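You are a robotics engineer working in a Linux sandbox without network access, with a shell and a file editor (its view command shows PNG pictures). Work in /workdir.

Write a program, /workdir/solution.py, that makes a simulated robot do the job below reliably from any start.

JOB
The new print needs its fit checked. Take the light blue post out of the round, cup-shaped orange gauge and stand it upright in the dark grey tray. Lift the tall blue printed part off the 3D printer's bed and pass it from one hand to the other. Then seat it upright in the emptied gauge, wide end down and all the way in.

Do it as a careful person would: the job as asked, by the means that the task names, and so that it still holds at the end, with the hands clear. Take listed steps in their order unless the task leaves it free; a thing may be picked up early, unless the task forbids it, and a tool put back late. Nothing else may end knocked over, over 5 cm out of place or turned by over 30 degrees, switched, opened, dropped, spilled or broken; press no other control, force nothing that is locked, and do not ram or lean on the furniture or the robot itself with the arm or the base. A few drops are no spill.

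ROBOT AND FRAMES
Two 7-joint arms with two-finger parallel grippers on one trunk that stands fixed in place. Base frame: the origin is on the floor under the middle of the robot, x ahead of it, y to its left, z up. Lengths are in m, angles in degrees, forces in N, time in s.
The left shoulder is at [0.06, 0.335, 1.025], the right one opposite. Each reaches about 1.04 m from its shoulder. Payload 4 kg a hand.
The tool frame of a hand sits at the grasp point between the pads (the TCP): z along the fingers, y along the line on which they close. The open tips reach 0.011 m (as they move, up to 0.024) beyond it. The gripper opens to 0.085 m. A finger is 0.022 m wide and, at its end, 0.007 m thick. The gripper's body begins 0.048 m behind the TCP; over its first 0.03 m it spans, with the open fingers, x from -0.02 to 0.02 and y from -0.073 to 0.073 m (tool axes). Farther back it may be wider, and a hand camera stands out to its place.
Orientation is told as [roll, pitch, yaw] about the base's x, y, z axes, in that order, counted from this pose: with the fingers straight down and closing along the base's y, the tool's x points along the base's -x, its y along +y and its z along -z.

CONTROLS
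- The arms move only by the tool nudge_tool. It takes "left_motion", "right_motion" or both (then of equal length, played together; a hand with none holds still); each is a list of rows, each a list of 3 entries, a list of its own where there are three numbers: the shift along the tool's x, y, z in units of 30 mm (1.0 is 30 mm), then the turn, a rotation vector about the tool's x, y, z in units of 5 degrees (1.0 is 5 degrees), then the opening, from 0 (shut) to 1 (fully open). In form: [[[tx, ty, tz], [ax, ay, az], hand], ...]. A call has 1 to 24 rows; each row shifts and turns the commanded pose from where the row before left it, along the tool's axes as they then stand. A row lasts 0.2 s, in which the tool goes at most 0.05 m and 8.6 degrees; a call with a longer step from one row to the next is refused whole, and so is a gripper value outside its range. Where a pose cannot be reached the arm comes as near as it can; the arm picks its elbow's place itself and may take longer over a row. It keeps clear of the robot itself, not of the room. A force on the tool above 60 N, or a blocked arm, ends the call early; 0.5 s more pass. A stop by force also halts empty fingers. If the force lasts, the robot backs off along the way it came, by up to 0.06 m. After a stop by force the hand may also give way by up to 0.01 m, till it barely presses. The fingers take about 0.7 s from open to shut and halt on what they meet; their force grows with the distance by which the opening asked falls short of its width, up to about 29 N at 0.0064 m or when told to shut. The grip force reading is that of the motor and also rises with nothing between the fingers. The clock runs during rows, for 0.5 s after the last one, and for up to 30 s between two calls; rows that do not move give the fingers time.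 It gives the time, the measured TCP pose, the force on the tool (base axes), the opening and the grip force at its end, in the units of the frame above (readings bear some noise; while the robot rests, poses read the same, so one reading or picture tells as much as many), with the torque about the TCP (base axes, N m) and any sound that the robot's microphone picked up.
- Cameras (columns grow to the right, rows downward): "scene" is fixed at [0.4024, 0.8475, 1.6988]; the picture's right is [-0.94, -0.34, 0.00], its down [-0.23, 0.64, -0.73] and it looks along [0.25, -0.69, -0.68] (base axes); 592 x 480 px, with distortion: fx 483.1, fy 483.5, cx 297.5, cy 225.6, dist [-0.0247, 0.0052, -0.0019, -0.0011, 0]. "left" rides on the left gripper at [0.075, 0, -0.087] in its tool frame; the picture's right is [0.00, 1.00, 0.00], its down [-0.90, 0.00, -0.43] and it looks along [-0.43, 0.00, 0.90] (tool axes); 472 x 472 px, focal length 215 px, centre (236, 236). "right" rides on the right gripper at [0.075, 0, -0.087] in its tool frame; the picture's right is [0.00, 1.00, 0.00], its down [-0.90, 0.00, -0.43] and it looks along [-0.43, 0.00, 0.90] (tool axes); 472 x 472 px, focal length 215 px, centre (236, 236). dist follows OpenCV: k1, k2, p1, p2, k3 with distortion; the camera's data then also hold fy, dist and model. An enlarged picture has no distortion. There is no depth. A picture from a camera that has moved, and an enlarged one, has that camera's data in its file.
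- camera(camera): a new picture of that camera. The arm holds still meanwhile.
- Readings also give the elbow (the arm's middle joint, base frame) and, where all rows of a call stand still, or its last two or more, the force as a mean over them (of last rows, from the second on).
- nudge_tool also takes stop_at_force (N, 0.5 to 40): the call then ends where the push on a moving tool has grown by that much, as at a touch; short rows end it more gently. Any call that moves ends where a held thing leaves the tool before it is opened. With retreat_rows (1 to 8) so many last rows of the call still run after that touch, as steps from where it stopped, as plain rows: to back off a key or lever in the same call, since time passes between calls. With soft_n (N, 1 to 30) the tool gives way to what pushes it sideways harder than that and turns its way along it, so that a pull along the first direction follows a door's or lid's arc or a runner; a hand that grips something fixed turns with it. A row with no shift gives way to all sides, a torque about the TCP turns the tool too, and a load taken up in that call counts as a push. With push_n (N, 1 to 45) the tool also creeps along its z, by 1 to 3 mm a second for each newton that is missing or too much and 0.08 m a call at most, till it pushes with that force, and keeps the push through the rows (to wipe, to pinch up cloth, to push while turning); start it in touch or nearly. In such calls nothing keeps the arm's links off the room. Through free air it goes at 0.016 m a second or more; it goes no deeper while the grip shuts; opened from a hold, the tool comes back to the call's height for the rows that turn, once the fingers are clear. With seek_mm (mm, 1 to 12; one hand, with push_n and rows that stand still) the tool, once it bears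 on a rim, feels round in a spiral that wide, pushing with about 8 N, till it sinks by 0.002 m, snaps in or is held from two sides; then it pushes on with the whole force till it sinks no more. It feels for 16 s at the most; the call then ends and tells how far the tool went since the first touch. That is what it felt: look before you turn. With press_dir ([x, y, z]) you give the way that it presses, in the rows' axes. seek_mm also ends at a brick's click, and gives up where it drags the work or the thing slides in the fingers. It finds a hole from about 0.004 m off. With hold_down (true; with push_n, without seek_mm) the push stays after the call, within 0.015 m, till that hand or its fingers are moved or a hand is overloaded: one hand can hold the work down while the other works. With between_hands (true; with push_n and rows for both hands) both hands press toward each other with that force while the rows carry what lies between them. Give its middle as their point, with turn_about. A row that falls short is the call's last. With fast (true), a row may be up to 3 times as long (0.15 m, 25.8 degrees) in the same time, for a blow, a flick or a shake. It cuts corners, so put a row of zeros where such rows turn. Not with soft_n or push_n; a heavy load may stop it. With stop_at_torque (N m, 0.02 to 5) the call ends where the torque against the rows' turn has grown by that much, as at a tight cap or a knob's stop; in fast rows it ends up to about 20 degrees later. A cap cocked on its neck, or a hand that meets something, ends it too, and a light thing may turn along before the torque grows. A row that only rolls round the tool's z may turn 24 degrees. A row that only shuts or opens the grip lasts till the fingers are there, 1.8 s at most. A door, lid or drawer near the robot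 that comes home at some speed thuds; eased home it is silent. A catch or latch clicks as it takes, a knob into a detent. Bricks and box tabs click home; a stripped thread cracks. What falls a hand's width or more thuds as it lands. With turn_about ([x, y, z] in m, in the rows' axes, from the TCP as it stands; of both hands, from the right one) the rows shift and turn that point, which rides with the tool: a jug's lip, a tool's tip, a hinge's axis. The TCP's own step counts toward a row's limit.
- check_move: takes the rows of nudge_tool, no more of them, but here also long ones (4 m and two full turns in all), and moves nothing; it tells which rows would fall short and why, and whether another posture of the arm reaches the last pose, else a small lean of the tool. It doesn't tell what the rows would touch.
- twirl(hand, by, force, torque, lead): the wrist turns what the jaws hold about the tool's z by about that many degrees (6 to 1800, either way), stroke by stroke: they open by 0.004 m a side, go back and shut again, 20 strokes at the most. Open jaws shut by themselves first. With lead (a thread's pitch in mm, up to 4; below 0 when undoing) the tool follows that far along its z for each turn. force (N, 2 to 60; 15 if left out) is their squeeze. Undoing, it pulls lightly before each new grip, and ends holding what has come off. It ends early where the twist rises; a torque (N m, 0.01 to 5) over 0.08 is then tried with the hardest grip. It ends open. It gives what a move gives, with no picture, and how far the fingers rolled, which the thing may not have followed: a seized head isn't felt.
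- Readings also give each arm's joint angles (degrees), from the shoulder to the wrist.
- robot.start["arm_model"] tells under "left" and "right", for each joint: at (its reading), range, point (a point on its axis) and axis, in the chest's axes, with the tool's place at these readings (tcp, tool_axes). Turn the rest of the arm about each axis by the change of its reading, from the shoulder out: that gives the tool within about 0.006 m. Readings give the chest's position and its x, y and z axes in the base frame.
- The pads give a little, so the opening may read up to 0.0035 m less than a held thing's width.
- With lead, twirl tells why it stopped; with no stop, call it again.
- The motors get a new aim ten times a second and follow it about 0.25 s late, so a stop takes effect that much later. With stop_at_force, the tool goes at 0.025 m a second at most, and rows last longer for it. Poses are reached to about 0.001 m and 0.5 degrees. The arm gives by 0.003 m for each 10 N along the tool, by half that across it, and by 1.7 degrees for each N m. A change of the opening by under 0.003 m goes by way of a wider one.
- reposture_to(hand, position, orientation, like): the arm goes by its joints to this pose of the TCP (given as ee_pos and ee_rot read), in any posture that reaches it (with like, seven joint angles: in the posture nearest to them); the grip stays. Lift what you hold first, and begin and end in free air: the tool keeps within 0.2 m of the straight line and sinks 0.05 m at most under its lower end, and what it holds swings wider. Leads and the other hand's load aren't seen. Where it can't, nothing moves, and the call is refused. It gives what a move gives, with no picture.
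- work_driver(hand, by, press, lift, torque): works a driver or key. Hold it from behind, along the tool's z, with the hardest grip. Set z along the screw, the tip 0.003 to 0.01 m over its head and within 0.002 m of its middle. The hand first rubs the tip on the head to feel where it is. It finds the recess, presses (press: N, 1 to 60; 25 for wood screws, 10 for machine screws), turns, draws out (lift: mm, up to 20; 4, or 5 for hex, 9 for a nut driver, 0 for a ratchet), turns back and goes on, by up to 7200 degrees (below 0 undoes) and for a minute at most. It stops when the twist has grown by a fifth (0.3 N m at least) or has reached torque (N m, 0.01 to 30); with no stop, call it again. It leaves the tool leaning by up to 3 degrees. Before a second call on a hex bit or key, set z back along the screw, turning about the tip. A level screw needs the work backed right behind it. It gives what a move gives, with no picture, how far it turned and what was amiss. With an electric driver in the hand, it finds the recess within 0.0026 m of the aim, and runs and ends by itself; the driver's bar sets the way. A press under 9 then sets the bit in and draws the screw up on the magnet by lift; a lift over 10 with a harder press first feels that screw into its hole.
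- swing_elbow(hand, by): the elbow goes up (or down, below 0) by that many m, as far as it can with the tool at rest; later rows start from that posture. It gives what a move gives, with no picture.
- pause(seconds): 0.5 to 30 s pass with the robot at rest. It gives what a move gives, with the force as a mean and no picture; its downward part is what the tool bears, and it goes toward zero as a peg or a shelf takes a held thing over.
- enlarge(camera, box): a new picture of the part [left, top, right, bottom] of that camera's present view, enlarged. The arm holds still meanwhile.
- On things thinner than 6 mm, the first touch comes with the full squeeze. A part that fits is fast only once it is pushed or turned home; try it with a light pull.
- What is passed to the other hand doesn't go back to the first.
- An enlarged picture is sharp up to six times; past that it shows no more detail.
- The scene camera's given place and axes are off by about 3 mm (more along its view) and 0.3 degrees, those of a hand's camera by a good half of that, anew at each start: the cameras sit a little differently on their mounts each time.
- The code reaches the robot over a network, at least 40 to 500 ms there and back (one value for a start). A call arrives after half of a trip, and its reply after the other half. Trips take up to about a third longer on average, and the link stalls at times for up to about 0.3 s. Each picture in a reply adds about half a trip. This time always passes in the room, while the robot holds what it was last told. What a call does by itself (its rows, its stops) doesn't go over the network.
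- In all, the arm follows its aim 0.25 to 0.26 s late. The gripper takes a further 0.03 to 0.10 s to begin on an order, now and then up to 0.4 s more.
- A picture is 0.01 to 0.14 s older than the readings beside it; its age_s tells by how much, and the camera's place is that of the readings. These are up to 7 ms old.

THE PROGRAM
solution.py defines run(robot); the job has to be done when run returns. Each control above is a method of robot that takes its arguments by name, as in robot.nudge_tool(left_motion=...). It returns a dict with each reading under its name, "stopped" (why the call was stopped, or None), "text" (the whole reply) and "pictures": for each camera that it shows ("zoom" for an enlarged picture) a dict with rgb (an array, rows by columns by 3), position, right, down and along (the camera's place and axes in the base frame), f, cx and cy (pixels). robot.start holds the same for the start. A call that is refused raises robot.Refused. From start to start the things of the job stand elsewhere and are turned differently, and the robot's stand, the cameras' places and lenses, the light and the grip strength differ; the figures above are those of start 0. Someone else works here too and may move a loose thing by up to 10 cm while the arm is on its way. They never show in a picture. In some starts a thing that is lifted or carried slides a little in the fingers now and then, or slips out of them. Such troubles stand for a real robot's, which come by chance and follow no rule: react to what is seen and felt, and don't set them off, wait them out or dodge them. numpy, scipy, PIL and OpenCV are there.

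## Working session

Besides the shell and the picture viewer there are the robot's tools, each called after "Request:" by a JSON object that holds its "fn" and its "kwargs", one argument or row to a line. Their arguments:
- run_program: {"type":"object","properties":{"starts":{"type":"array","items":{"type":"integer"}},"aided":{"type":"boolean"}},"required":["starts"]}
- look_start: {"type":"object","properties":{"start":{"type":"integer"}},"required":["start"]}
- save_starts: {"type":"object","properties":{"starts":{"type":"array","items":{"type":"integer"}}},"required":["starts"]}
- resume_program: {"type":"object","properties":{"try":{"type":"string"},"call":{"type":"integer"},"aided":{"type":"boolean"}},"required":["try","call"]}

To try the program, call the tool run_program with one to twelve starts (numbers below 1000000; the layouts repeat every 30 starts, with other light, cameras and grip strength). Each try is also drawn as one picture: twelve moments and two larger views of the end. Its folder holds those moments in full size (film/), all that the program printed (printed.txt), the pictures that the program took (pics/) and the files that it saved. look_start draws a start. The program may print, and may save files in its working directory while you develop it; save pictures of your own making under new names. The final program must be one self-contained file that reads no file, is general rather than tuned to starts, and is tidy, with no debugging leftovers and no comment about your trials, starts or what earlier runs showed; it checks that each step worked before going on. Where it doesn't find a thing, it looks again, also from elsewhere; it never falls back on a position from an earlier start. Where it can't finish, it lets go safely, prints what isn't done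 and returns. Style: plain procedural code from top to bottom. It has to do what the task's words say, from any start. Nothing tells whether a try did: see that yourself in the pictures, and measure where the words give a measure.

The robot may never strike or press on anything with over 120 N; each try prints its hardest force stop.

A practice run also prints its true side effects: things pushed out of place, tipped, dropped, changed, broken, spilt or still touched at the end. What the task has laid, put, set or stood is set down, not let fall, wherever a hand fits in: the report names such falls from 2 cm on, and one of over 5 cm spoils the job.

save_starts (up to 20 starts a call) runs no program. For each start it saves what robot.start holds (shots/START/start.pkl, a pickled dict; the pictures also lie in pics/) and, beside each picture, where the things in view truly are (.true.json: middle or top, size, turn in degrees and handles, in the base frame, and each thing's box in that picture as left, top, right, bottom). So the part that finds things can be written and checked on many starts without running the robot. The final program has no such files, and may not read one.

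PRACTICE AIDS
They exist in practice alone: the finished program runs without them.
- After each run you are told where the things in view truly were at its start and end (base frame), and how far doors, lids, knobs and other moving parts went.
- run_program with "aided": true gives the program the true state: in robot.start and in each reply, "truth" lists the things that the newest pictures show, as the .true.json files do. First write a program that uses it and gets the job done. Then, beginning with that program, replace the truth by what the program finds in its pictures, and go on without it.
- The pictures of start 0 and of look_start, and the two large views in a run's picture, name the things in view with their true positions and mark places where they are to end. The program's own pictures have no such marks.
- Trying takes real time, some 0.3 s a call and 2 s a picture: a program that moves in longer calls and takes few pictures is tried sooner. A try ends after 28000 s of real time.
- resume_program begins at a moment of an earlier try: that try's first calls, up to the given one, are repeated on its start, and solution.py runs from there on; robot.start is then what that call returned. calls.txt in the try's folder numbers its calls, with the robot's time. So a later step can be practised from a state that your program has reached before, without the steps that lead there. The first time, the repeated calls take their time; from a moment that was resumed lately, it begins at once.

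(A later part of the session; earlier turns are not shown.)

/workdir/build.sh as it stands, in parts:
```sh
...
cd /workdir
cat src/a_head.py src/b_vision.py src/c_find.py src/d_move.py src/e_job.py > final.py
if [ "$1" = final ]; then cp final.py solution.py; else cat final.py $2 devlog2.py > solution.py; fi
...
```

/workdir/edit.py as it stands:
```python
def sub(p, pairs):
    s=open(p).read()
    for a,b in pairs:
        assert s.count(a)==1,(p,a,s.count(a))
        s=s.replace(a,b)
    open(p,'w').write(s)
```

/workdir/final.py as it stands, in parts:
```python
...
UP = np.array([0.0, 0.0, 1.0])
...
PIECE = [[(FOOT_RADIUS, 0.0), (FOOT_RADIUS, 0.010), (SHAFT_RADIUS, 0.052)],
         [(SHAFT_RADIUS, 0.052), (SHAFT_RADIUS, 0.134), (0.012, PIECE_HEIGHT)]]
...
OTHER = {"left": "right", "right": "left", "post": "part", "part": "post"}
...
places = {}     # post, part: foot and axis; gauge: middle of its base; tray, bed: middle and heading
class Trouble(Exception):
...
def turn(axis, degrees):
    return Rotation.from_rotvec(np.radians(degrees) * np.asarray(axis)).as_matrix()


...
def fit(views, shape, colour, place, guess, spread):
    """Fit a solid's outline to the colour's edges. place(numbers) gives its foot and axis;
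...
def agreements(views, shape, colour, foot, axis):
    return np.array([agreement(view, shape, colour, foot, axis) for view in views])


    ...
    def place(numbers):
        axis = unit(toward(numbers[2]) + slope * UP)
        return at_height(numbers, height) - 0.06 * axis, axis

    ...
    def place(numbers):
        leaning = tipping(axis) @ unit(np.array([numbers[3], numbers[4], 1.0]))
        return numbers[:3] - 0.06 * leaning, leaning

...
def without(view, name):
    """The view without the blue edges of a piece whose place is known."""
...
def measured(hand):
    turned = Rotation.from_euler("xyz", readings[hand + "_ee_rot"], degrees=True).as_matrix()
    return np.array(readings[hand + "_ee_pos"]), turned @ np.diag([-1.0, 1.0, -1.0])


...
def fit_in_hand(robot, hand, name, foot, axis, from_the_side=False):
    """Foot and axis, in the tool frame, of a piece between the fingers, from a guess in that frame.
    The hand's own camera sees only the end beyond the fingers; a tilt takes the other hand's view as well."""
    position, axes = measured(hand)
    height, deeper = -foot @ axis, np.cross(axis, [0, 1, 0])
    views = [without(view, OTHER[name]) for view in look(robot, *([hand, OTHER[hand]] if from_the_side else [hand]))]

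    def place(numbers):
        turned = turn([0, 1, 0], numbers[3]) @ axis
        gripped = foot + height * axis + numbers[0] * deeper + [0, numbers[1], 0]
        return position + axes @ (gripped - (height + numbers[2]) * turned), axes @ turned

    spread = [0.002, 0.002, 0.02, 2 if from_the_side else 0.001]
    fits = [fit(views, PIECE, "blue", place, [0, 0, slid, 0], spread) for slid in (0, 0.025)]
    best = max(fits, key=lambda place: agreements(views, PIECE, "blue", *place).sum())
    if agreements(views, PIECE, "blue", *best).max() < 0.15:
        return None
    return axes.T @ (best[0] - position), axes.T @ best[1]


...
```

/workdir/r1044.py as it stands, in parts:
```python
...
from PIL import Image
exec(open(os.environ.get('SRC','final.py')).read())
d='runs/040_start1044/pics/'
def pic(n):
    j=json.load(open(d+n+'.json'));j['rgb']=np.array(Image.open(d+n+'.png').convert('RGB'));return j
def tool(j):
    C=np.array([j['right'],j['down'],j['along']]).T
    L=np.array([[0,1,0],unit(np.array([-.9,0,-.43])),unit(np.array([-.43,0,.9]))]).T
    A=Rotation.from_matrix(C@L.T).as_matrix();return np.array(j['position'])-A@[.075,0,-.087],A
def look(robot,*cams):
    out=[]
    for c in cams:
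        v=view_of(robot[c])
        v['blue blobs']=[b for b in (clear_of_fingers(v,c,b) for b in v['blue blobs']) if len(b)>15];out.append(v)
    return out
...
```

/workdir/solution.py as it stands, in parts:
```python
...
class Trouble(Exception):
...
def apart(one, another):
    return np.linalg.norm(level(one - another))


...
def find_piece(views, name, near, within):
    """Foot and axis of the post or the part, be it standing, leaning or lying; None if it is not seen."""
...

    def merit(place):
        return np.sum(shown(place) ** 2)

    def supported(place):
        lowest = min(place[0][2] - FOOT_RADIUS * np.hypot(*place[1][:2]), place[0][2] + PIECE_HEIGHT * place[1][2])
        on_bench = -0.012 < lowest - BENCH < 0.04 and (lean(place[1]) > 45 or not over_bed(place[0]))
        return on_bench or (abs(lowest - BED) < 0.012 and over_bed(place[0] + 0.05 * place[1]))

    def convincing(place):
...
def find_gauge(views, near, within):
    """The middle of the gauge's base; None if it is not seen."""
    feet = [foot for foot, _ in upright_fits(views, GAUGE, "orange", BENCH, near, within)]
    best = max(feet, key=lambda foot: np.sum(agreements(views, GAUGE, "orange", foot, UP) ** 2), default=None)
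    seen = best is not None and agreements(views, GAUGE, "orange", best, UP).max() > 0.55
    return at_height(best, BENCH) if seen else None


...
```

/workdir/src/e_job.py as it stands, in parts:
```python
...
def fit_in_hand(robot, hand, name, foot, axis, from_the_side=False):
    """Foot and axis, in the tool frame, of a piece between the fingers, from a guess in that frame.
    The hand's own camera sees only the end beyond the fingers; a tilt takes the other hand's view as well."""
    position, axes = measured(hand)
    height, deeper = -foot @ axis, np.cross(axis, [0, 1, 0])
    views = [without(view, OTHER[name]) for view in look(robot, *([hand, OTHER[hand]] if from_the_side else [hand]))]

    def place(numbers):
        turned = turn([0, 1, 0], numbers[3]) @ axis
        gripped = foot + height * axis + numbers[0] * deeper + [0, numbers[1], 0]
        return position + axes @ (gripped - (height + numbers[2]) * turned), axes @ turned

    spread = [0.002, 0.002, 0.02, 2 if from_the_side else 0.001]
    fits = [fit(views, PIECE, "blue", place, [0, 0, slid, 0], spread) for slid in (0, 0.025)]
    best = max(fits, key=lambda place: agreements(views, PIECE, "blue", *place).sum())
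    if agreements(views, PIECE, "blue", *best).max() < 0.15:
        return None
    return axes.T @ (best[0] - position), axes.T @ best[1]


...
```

```bash
cd /workdir && cat src/d_move.py
```

```text
# ---------------------------------------------------------------- keeping clear

def ring_of_spheres(middle, tilt, radius, size):
    return [[*(middle + radius * tilt @ toward(heading)), size] for heading in range(0, 360, 40)]


def piece_spheres(foot, axis):
    rim = ring_of_spheres(foot + 0.008 * axis, tipping(axis), FOOT_RADIUS - 0.008, 0.008)
    shaft = [[*(foot + height * axis), 0.018] for height in (0.05, 0.075, 0.1, 0.122)]
    return np.array(rim + [[*(foot + 0.026 * axis), 0.026]] + shaft)


def hand_spheres(hand, position, axes, with_load=True):
    """Spheres that cover a hand at this pose, with what it holds."""
    opening = 0.38 if hand in held else grip[hand]
    spheres = [opening * FINGERS_OPEN + (1 - opening) * FINGERS_SHUT, HAND_BODY]
    if with_load and hand in held:
        spheres.append(piece_spheres(*held[hand][1:]))
    spheres = np.vstack(spheres)
    return np.c_[position + spheres[:, :3] @ axes.T, spheres[:, 3]]


def arm_spheres(hand):
    """Spheres that cover an arm and its hand as they stand."""
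    elbow, wrist = np.array(readings[hand + "_elbow"]), SHOULDER[hand] + wrist_offset(hand, aimed[hand])
    links = np.vstack([np.linspace(SHOULDER[hand], elbow, 11), np.linspace(elbow, wrist, 9)])
    return np.vstack([np.c_[links, np.full(len(links), 0.055)], hand_spheres(hand, *aimed[hand])])


def obstacles(*leave_out):
    """Spheres that cover the arms and the things whose places are known, but for those named."""
    leave_out += tuple(name for name, _, _ in held.values())
    spheres = [[0.0, 0.0, 0.0, 0.0]]
    for hand in SHOULDER:
        if hand not in leave_out:
            spheres += list(arm_spheres(hand))
    for name, place in places.items():
        if name in leave_out:
            continue
        if name == "gauge":
            spheres += ring_of_spheres(place + (GAUGE_HEIGHT - 0.012) * UP, np.eye(3), GAUGE_RADIUS - 0.010, 0.012)
        elif name == "tray":
            offsets = level_grid(0.13, 0.013).reshape(-1, 3)
            rim = offsets[np.abs(beyond_tray(offsets, place[1]) + 0.005) < 0.007]
            spheres += [[*(place[0] + offset + (TRAY_HEIGHT - 0.010) * UP), 0.010] for offset in rim]
        elif name == "bed":
            middle, out, across = place[0], toward(place[1]), toward(place[1] + 90)
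            spheres += [[*(middle + a * out + b * across - 0.018 * UP), 0.018]
                        for a in np.linspace(-0.07, 0.09, 7) for b in np.linspace(-0.095, 0.095, 8)]
            spheres += [[*(middle - 0.02 * out + b * across + z * UP), 0.03]
                        for b in np.linspace(-0.4, 0.4, 21) for z in np.linspace(-0.07, 0.3, 10)
                        if abs(b) > 0.15 or not -0.06 < z < 0.29]
        else:
            spheres += list(piece_spheres(*place))
    return np.array(spheres)


def turn_between(start, goal):
    return np.degrees(Rotation.from_matrix(goal[1] @ start[1].T).magnitude())


def between(start, goal, share):
    twist = np.degrees(Rotation.from_matrix(goal[1] @ start[1].T).as_rotvec())
    return start[0] + share * (goal[0] - start[0]), turn(twist, share) @ start[1]


def poses_along(way):
    poses = list(way)
    for start, goal in zip(way, way[1:]):
        count = int(np.linalg.norm(goal[0] - start[0]) / 0.025 + turn_between(start, goal) / 8) + 1
        poses += [between(start, goal, i / count) for i in range(1, count)]
    return poses


def keeps_clear(hand, way, spheres, margin, with_load=True):
    """Whether a hand that goes through these poses stays off the spheres, and its body off the bench."""
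    for position, axes in poses_along(way):
        if (position[2] + HAND_BODY[:, :3] @ axes[2] - HAND_BODY[:, 3]).min() < BENCH + 0.008:
            return False
        own = hand_spheres(hand, position, axes, with_load)
        if (cdist(own[:, :3], spheres[:, :3]) - own[:, 3:] - spheres[:, 3]).min() < margin:
            return False
    return True


def wrist_offset(hand, pose):
    return pose[0] - WRIST_BEHIND_TOOL * pose[1][:, 2] - SHOULDER[hand]


def in_reach(hand, way):
    wrists = np.array([wrist_offset(hand, pose) for pose in poses_along(way)])
    distances = np.linalg.norm(wrists, axis=1)
    return WRIST_REACH[0] < distances.min() and distances.max() < WRIST_REACH[1] and wrists[:, 0].min() > 0.03


# ---------------------------------------------------------------- moving

def measured(hand):
    turned = Rotation.from_euler("xyz", readings[hand + "_ee_rot"], degrees=True).as_matrix()
    return np.array(readings[hand + "_ee_pos"]), turned @ np.diag([-1.0, 1.0, -1.0])


def rows_along(hand, way, step, degrees):
    """Rows that take a hand through these poses, in steps no longer than these."""
    position, axes = aimed[hand]
    rows = []
    for goal, goal_axes in way:
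        twist = np.degrees(Rotation.from_matrix(axes.T @ goal_axes).as_rotvec())
        count = int(max(np.linalg.norm(goal - position) / step, np.linalg.norm(twist) / degrees)) + 1
        for _ in range(count):
            stride = axes.T @ (goal - position) / count
            rows.append([(stride / 0.03).tolist(), (twist / count / 5).tolist(), grip[hand]])
            axes = axes @ turn(twist, 1 / count)
        position = goal
    return rows


def can_follow(robot, hand, way):
    reply = robot.check_move(**{hand + "_motion": rows_along(hand, way, 1.0, 90)})
    return hand + " hand would fall short" not in reply


def holds(hand):
    return 0.02 < readings[hand + "_opening"] < 0.07


def move(robot, hand, way, speed=0.18, **limit):
    """Go through these poses. Returns whether a touch ended it, where a limit asks for that."""
    rows = rows_along(hand, way, 0.2 * speed, 4 if hand in held else 8)
    for first in range(0, len(rows), 24):
        readings.update(robot.nudge_tool(**{hand + "_motion": rows[first:first + 24]}, **limit))
        stopped, short = readings["stopped"], "out of reach" in readings["text"]
        aimed[hand] = measured(hand) if stopped or short else way[-1]
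        if hand in held and not holds(hand):
            name, foot, axis = held.pop(hand)
            places[name] = at_height(aimed[hand][0] + aimed[hand][1] @ foot, BENCH), UP
            raise Trouble(f"the {name} slipped out of the {hand} hand")
        if stopped and limit:
            return True
        if stopped or short:
            raise Trouble(f"the {hand} arm did not get through: {stopped or 'out of reach'}")
    return False


def set_fingers(robot, hand, opening):
    grip[hand] = opening
    readings.update(robot.nudge_tool(**{hand + "_motion": [[[0, 0, 0], [0, 0, 0], opening]] * 2}))
    if readings["stopped"]:
        aimed[hand] = measured(hand)


def drawn_back(pose, distance):
    return pose[0] - distance * pose[1][:, 2], pose[1]


def raised(pose, height):
    return at_height(pose[0], max(pose[0][2], height)), pose[1]


def route(hand, goal):
    """A clear way for an empty hand to a pose, straight or over the things; None if there is none."""
    start, spheres = aimed[hand], obstacles(hand)
    if keeps_clear(hand, [start, goal], spheres, 0.02 if apart(start[0], goal[0]) > 0.04 else 0.004):
        return [goal]
    for height in (TRAVEL_HEIGHT, TRAVEL_HEIGHT + 0.08):
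        over = [raised(start, height), raised(goal, height)]
        if keeps_clear(hand, over, spheres, 0.015) and keeps_clear(hand, [over[1], goal], spheres, 0.004):
            return over + [goal]
    return None


def go_to_best(robot, hand, options, leave_out=(), margin=0.008):
    """Of options (cost, way, ...), take the cheapest that is clear and that the arm can follow,
    and go to the first pose of its way."""
    aimed[hand] = measured(hand)
    spheres, refusals = obstacles(hand, *leave_out), 0
    for option in sorted(options, key=lambda option: option[0]):
        way = option[1]
        if refusals < 30 and in_reach(hand, way) and keeps_clear(hand, way, spheres, margin):
            lead = route(hand, way[0])
            if lead and can_follow(robot, hand, lead + way[1:]):
                move(robot, hand, lead)
                return option
            refusals += 1
    return None


def change_posture(robot, hand, pose, posture):
    orientation = Rotation.from_matrix(pose[1] @ np.diag([-1.0, 1.0, -1.0])).as_euler("xyz", degrees=True)
    try:
        readings.update(robot.reposture_to(hand=hand, position=pose[0].tolist(), orientation=orientation.tolist(),
                                           like=posture))
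    except robot.Refused as refusal:
        print(f"The {hand} arm keeps its posture: {refusal}")
    aimed[hand] = measured(hand)


def go_to_rest(robot, hand):
    """Up, and back to where the hand waits, by the joints if the posture is an awkward one."""
    position, heading, dip = REST[hand]
    rest = np.array(position), aim(heading, dip)
    aimed[hand] = measured(hand)
    if aimed[hand][0][2] < TRAVEL_HEIGHT or aimed[hand][0][0] > rest[0][0] + 0.03:
        start = raised(aimed[hand], TRAVEL_HEIGHT + 0.03)
        for way in ([start, rest], [start, (rest[0], start[1])], [start]):
            if can_follow(robot, hand, way):
                move(robot, hand, way)
                break
    awkward = np.abs(np.subtract(readings[hand + "_joint angles"], REST_POSTURE)).max() > 45
    if awkward or apart(aimed[hand][0], rest[0]) > 0.05:
        change_posture(robot, hand, rest, REST_POSTURE)


# ---------------------------------------------------------------- looking

def clear_of_fingers(view, hand, pixels):
    """Those pixels of a hand's own picture that its palm and the links of its fingers do not cover."""
    across, down = ((pixels - view["centre"]) / view["f"]).T
    return pixels[(down < 0.33) | ((down < 0.66) & (np.abs(across) < 0.35 * grip[hand]))]


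def look(robot, *cameras):
    """New views, each with a mask of where the robot is in it."""
    views = [view_of(robot.camera(camera=camera)["pictures"][camera]) for camera in cameras]
    for camera, view in zip(cameras, views):
        view["robot"] = np.zeros(view["value"].shape, np.uint8)
        for hand in SHOULDER:
            if hand == camera:
                view["robot"][int(view["centre"][1] + 0.27 * view["f"]):] = 1
                for edges in ("blue blobs", "orange blobs"):
                    blobs = [clear_of_fingers(view, hand, blob) for blob in view[edges]]
                    view[edges] = [blob for blob in blobs if len(blob) > 15]
                continue
            for *middle, radius in arm_spheres(hand):
                if (middle - view["position"]) @ view["axes"][2] > 0.1:
                    column, row = project(view, middle).astype(int).tolist()
                    size = int(1.15 * radius * pixels_per_metre(view, middle))
                    cv2.circle(view["robot"], (column, row), size, 1, cv2.FILLED)
    return views


def watch(robot, hand, target, heading, distance):
    """Bring an empty hand to where its camera sees the target, along about this heading."""
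    options = []
    for aside, dip, extra in product(range(-45, 46, 15), (25, 35, 45, 55), (0, 0.06, 0.12, 0.24)):
        pose = drawn_back((target, aim(heading + aside, dip)), distance + extra)
        options.append((abs(aside) + abs(dip - 35) + 400 * extra, [pose]))
    go_to_best(robot, hand, options, margin=0.04)


def locate(robot, name, finder, near, within):
    """Find a thing with all cameras, moving an empty hand to other viewpoints while it is not seen."""
    hand, earlier = "right" if "left" in held else "left", []
    for aside in (None, -20, 20, -45, 0):
        if aside is not None:
            watch(robot, hand, at_height(near, BENCH + 0.05), bearing(near - SHOULDER[hand]) + aside, 0.3)
            within = min(within + 0.1, 0.5)
        views = look(robot, "scene", OTHER[hand], hand)
        place = finder(views + earlier, near, within)
        if place is not None:
            places[name] = place
            if earlier and hand == "right":
                go_to_rest(robot, hand)
            return place
        earlier = views[-1:]
    raise Trouble(f"the {name} is nowhere to be seen")


def locate_piece(robot, name, within):
    return locate(robot, name, lambda views, *where: find_piece(views, name, *where), places[name][0], within)


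def locate_gauge(robot):
    return locate(robot, "gauge", find_gauge, places["gauge"], 0.15)


def locate_tray(robot):
    return locate(robot, "tray", find_tray, places["tray"][0], 0.15)


def glance(robot):
    """Note where the gauge and the post are now, as far as the arms leave them in view."""
    views = look(robot, "scene", "left", "right")
    for name, place in (("gauge", find_gauge(views, places["gauge"], 0.15)),
                        ("post", find_piece(views, "post", places["post"][0], 0.15))):
        if place is not None:
            places[name] = place


def survey(robot):
    """Find the gauge, the printer's bed and the tray, and so where to look for the post and the part."""
    ahead = SHOULDER["left"] + 0.65 * toward(-10)
    gauge = locate(robot, "gauge", find_gauge, ahead, 0.5)
    bed, _ = locate(robot, "bed", lambda views, *where: find_bed(views), ahead, 0.5)
    locate(robot, "tray", find_tray, gauge, 0.5)
    places["post"], places["part"] = (gauge + GAUGE_FLOOR * UP, UP), (bed, UP)
```

```bash
cd /workdir && python3 r1044.py 2>&1 | tail -14
python3 - <<'E'
s=open('final.py').read()
s2=s.replace("""    fits = [fit(views, PIECE, "blue", place, [0, 0, slid, 0], spread) for slid in (0, 0.025)]
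""","""    fits = [place([0, 0, 0, 0])] + [fit(views, PIECE, "blue", place, [0, 0, slid, 0], spread) for slid in (0, 0.025)]
""")
assert s2!=s
open('tmp_a.py','w').write(s2)
E
echo --- with guess as candidate; SRC=tmp_a.py python3 r1044.py 2>&1 | tail -14
```

```text
124 foot z 0.9488 slide mm [-1.1, -1.1, -1.2, -1.1, -1.1, -1.2]
128 foot z 0.9483 slide mm [-1.2, -1.2, -1.2, -1.2, -1.2, -1.2]
130 foot z 0.9496 slide mm [-0.8, -0.8, -0.8, -1.1, -1.1, -0.7]
134 foot z 0.9495 slide mm [-0.7, -0.7, -0.8, -1.1, -1.1, -0.7]
150 foot z 0.9069 slide mm [-0.1, -1.2, -1.2, -1.2, -1.2, -1.2]
168 foot z 0.9319 slide mm [-0.5, -1.0, -1.0, -0.9, -1.0, -1.0]
176 foot z 0.9483 slide mm [1.8, -0.7, -0.8, -0.7, -0.7, -0.7]
191 foot z 0.9309 slide mm [0.9, -0.9, -0.9, -0.9, -0.9, -0.9]
sensitivity on picture 150
post unknown bad 1 [13.]
post within 6 mm bad 0 []
post within 15 mm bad 7 [13. 14. 15. 15. 15. 15. 16.]
post within 30 mm bad 14 [13. 14. 15. 15. 15. 15. 15. 15. 15. 15. 16. 16. 16. 16.]
--- with guess as candidate
124 foot z 0.9488 slide mm [-1.1, -1.1, -1.2, -1.1, -1.1, -1.2]
128 foot z 0.9483 slide mm [-1.2, -1.2, -1.2, -1.2, -1.2, -1.2]
130 foot z 0.9496 slide mm [-0.8, -0.8, -0.8, -1.1, -1.1, -0.7]
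134 foot z 0.9495 slide mm [-0.7, -0.7, -0.8, -1.1, -1.1, -0.7]
150 foot z 0.9069 slide mm [-0.1, -1.2, -1.2, -1.2, -1.2, -1.2]
168 foot z 0.9319 slide mm [-0.5, -1.0, -1.0, -0.9, -1.0, -1.0]
176 foot z 0.9483 slide mm [1.8, -0.7, -0.8, -0.7, -0.7, -0.7]
191 foot z 0.9309 slide mm [0.9, -0.9, -0.9, -0.9, -0.9, -0.9]
sensitivity on picture 150
post unknown bad 1 [13.]
post within 6 mm bad 0 []
post within 15 mm bad 7 [13. 14. 15. 15. 15. 15. 16.]
post within 30 mm bad 14 [13. 14. 15. 15. 15. 15. 15. 15. 15. 15. 16. 16. 16. 16.]
```

```bash
cd /workdir && cat > r1044b.py <<'E'
exec(open('r1044.py').read().split("for n in ('124'")[0])
def fih(robot, hand, name, foot, axis, seeds, stages=None):
    position, axes = measured(hand)
    height, deeper = -foot @ axis, np.cross(axis, [0, 1, 0])
    views = [without(view, OTHER[name]) for view in look(robot, hand)]
    def place(numbers):
        turned = turn([0, 1, 0], numbers[3]) @ axis
        gripped = foot + height * axis + numbers[0] * deeper + [0, numbers[1], 0]
        return position + axes @ (gripped - (height + numbers[2]) * turned), axes @ turned
    spread = [0.002, 0.002, 0.02, 0.001]
    out=[]
    for slid in seeds:
        p=fit(views, PIECE, "blue", place, [0, 0, slid, 0], spread)
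        out.append((round(float(1000*(axes.T @ (p[0] - position)-foot)@axis),1), round(float(agreements(views, PIECE, "blue", *p).sum()),2)))
    return out
rng=np.random.default_rng(0);j=pic('150_right');P=tool(j);measured=lambda h:P
k=0
for _ in range(60):
    places['post']=np.array([.883,.348,.904])+rng.uniform(-.02,.02,3)*[1,1,0],UP
    a=turn([0,1,0],rng.normal(0,1))@axis;f=-(.066+rng.normal(0,.001))*a+rng.normal(0,.001)*np.cross(a,[0,1,0])
    o=fih({'right':j},'right','part',f,a,(0,.025,.008,-.005))
    best=max(o[:2],key=lambda x:x[1])
    if abs(best[0])>5 or k<4: print((places['post'][0]-[.883,.348,.904]).round(3),o); k+=1
E
python3 r1044b.py
```

```text
[ 0.005 -0.009  0.   ] [(-1.6, 0.46), (-1.6, 0.46), (-1.7, 0.46), (-1.6, 0.46)]
[0.004 0.009 0.   ] [(-1.9, 0.45), (-1.9, 0.45), (-1.9, 0.45), (-1.8, 0.45)]
[ 0.014 -0.019  0.   ] [(-1.7, 0.46), (-1.7, 0.47), (-1.7, 0.46), (-1.6, 0.47)]
[-0.008 -0.003  0.   ] [(-1.9, 0.45), (-1.9, 0.45), (-1.9, 0.45), (-1.9, 0.45)]
[-0.017  0.013  0.   ] [(15.4, 0.41), (-0.1, 0.4), (15.4, 0.41), (15.4, 0.41)]
[-0.002  0.018  0.   ] [(17.4, 0.41), (1.8, 0.4), (2.3, 0.39), (17.4, 0.41)]
[-0.014  0.019  0.   ] [(14.0, 0.41), (-1.1, 0.38), (14.0, 0.41), (14.0, 0.41)]
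[-0.018  0.009  0.   ] [(14.9, 0.4), (-0.3, 0.39), (0.2, 0.36), (14.9, 0.4)]
[-0.004  0.016  0.   ] [(15.2, 0.41), (-0.2, 0.4), (0.2, 0.38), (15.2, 0.41)]
[-0.017  0.009  0.   ] [(17.8, 0.4), (2.5, 0.39), (3.0, 0.36), (17.8, 0.4)]
[-0.012  0.012  0.   ] [(14.3, 0.41), (-1.0, 0.38), (11.0, 0.4), (14.3, 0.41)]
[-0.017  0.013  0.   ] [(18.0, 0.41), (2.5, 0.39), (3.1, 0.37), (18.0, 0.41)]
[-0.015  0.017  0.   ] [(16.0, 0.41), (0.5, 0.39), (10.9, 0.41), (16.0, 0.41)]
[-0.018  0.008  0.   ] [(16.2, 0.4), (0.8, 0.4), (1.4, 0.37), (16.2, 0.4)]
```

View /workdir/runs/040_start1044/pics/150_right.png

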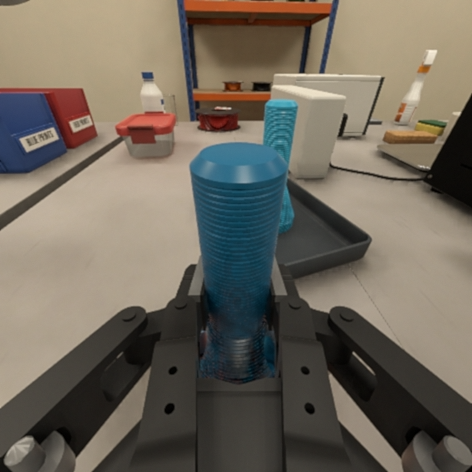

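```bash
cd /workdir && cat edit.py && python3 - <<'E'
from edit import sub
sub('src/e_job.py',[("""    spread = [0.002, 0.002, 0.02, 2 if from_the_side else 0.001]
    fits = [fit(views, PIECE, "blue", place, [0, 0, slid, 0], spread) for slid in (0, 0.025)]
    best = max(fits, key=lambda place: agreements(views, PIECE, "blue", *place).sum())
""","""    def merit(place):
        # A piece slides down, so an outline that has risen is more likely that of something blue behind it.
        risen = (axes.T @ (place[0] - position) - foot) @ axis
        return agreements(views, PIECE, "blue", *place).sum() - 5 * max(risen, 0)

    spread = [0.002, 0.002, 0.02, 2 if from_the_side else 0.001]
    best = max((fit(views, PIECE, "blue", place, [0, 0, slid, 0], spread) for slid in (0, 0.025)), key=merit)
""")])
sub('src/d_move.py',[('''    """Note where the gauge and the post are now, as far as the arms leave them in view."""
    views = look(robot, "scene", "left", "right")
    for name, place in (("gauge", find_gauge(views, places["gauge"], 0.15)),
                        ("post", find_piece(views, "post", places["post"][0], 0.15))):
        if place is not None:
            places[name] = place
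''','''    """Note whether the gauge or the post has been moved, as far as the arms leave them in view."""
    views = look(robot, "scene", "left", "right")
    gauge, post = find_gauge(views, places["gauge"], 0.15), find_piece(views, "post", places["post"][0], 0.15)
    if gauge is not None:
        places["gauge"] = gauge
    if post is not None and apart(post[0], places["post"][0]) > 0.02:
        places["post"] = post
''')])
E
./build.sh final && python3 r1044.py 2>&1 | tail -14; diff final_v4.py solution.py; awk 'length>120' solution.py | wc -l
```

```text
def sub(p, pairs):
    s=open(p).read()
    for a,b in pairs:
        assert s.count(a)==1,(p,a,s.count(a))
        s=s.replace(a,b)
    open(p,'w').write(s)
124 foot z 0.9488 slide mm [-1.1, -1.1, -1.2, -1.1, -1.1, -1.2]
128 foot z 0.9483 slide mm [-1.2, -1.2, -1.2, -1.2, -1.2, -1.2]
130 foot z 0.9496 slide mm [-0.8, -0.8, -0.8, -1.1, -1.1, -0.7]
134 foot z 0.9495 slide mm [-0.7, -0.7, -0.8, -1.1, -1.1, -0.7]
150 foot z 0.9069 slide mm [-0.1, -1.2, -1.2, -1.2, -1.2, -1.2]
168 foot z 0.9319 slide mm [-0.5, -1.0, -1.0, -0.9, -1.0, -1.0]
176 foot z 0.9483 slide mm [1.8, -0.7, -0.8, -0.7, -0.7, -0.7]
191 foot z 0.9309 slide mm [0.9, -0.9, -0.9, -0.9, -0.9, -0.9]
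sensitivity on picture 150
post unknown bad 0 []
post within 6 mm bad 0 []
post within 15 mm bad 0 []
post within 30 mm bad 0 []
695c695
<     """Note where the gauge and the post are now, as far as the arms leave them in view."""
---
>     """Note whether the gauge or the post has been moved, as far as the arms leave them in view."""
697,700c697,701
<     for name, place in (("gauge", find_gauge(views, places["gauge"], 0.15)),
<                         ("post", find_piece(views, "post", places["post"][0], 0.15))):
<         if place is not None:
<             places[name] = place
---
>     gauge, post = find_gauge(views, places["gauge"], 0.15), find_piece(views, "post", places["post"][0], 0.15)
>     if gauge is not None:
>         places["gauge"] = gauge
>     if post is not None and apart(post[0], places["post"][0]) > 0.02:
>         places["post"] = post
742a744,748
>     def merit(place):
>         # A piece slides down, so an outline that has risen is more likely that of something blue behind it.
>         risen = (axes.T @ (place[0] - position) - foot) @ axis
>         return agreements(views, PIECE, "blue", *place).sum() - 5 * max(risen, 0)
> 
744,745c750
<     fits = [fit(views, PIECE, "blue", place, [0, 0, slid, 0], spread) for slid in (0, 0.025)]
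<     best = max(fits, key=lambda place: agreements(views, PIECE, "blue", *place).sum())
---
>     best = max((fit(views, PIECE, "blue", place, [0, 0, slid, 0], spread) for slid in (0, 0.025)), key=merit)
0
```

```bash
cd /workdir && cp solution.py final_v5.py && md5sum solution.py
```

```text
b3a9c2b9b1aa7a87b8c3a4b631952f6d  solution.py
```

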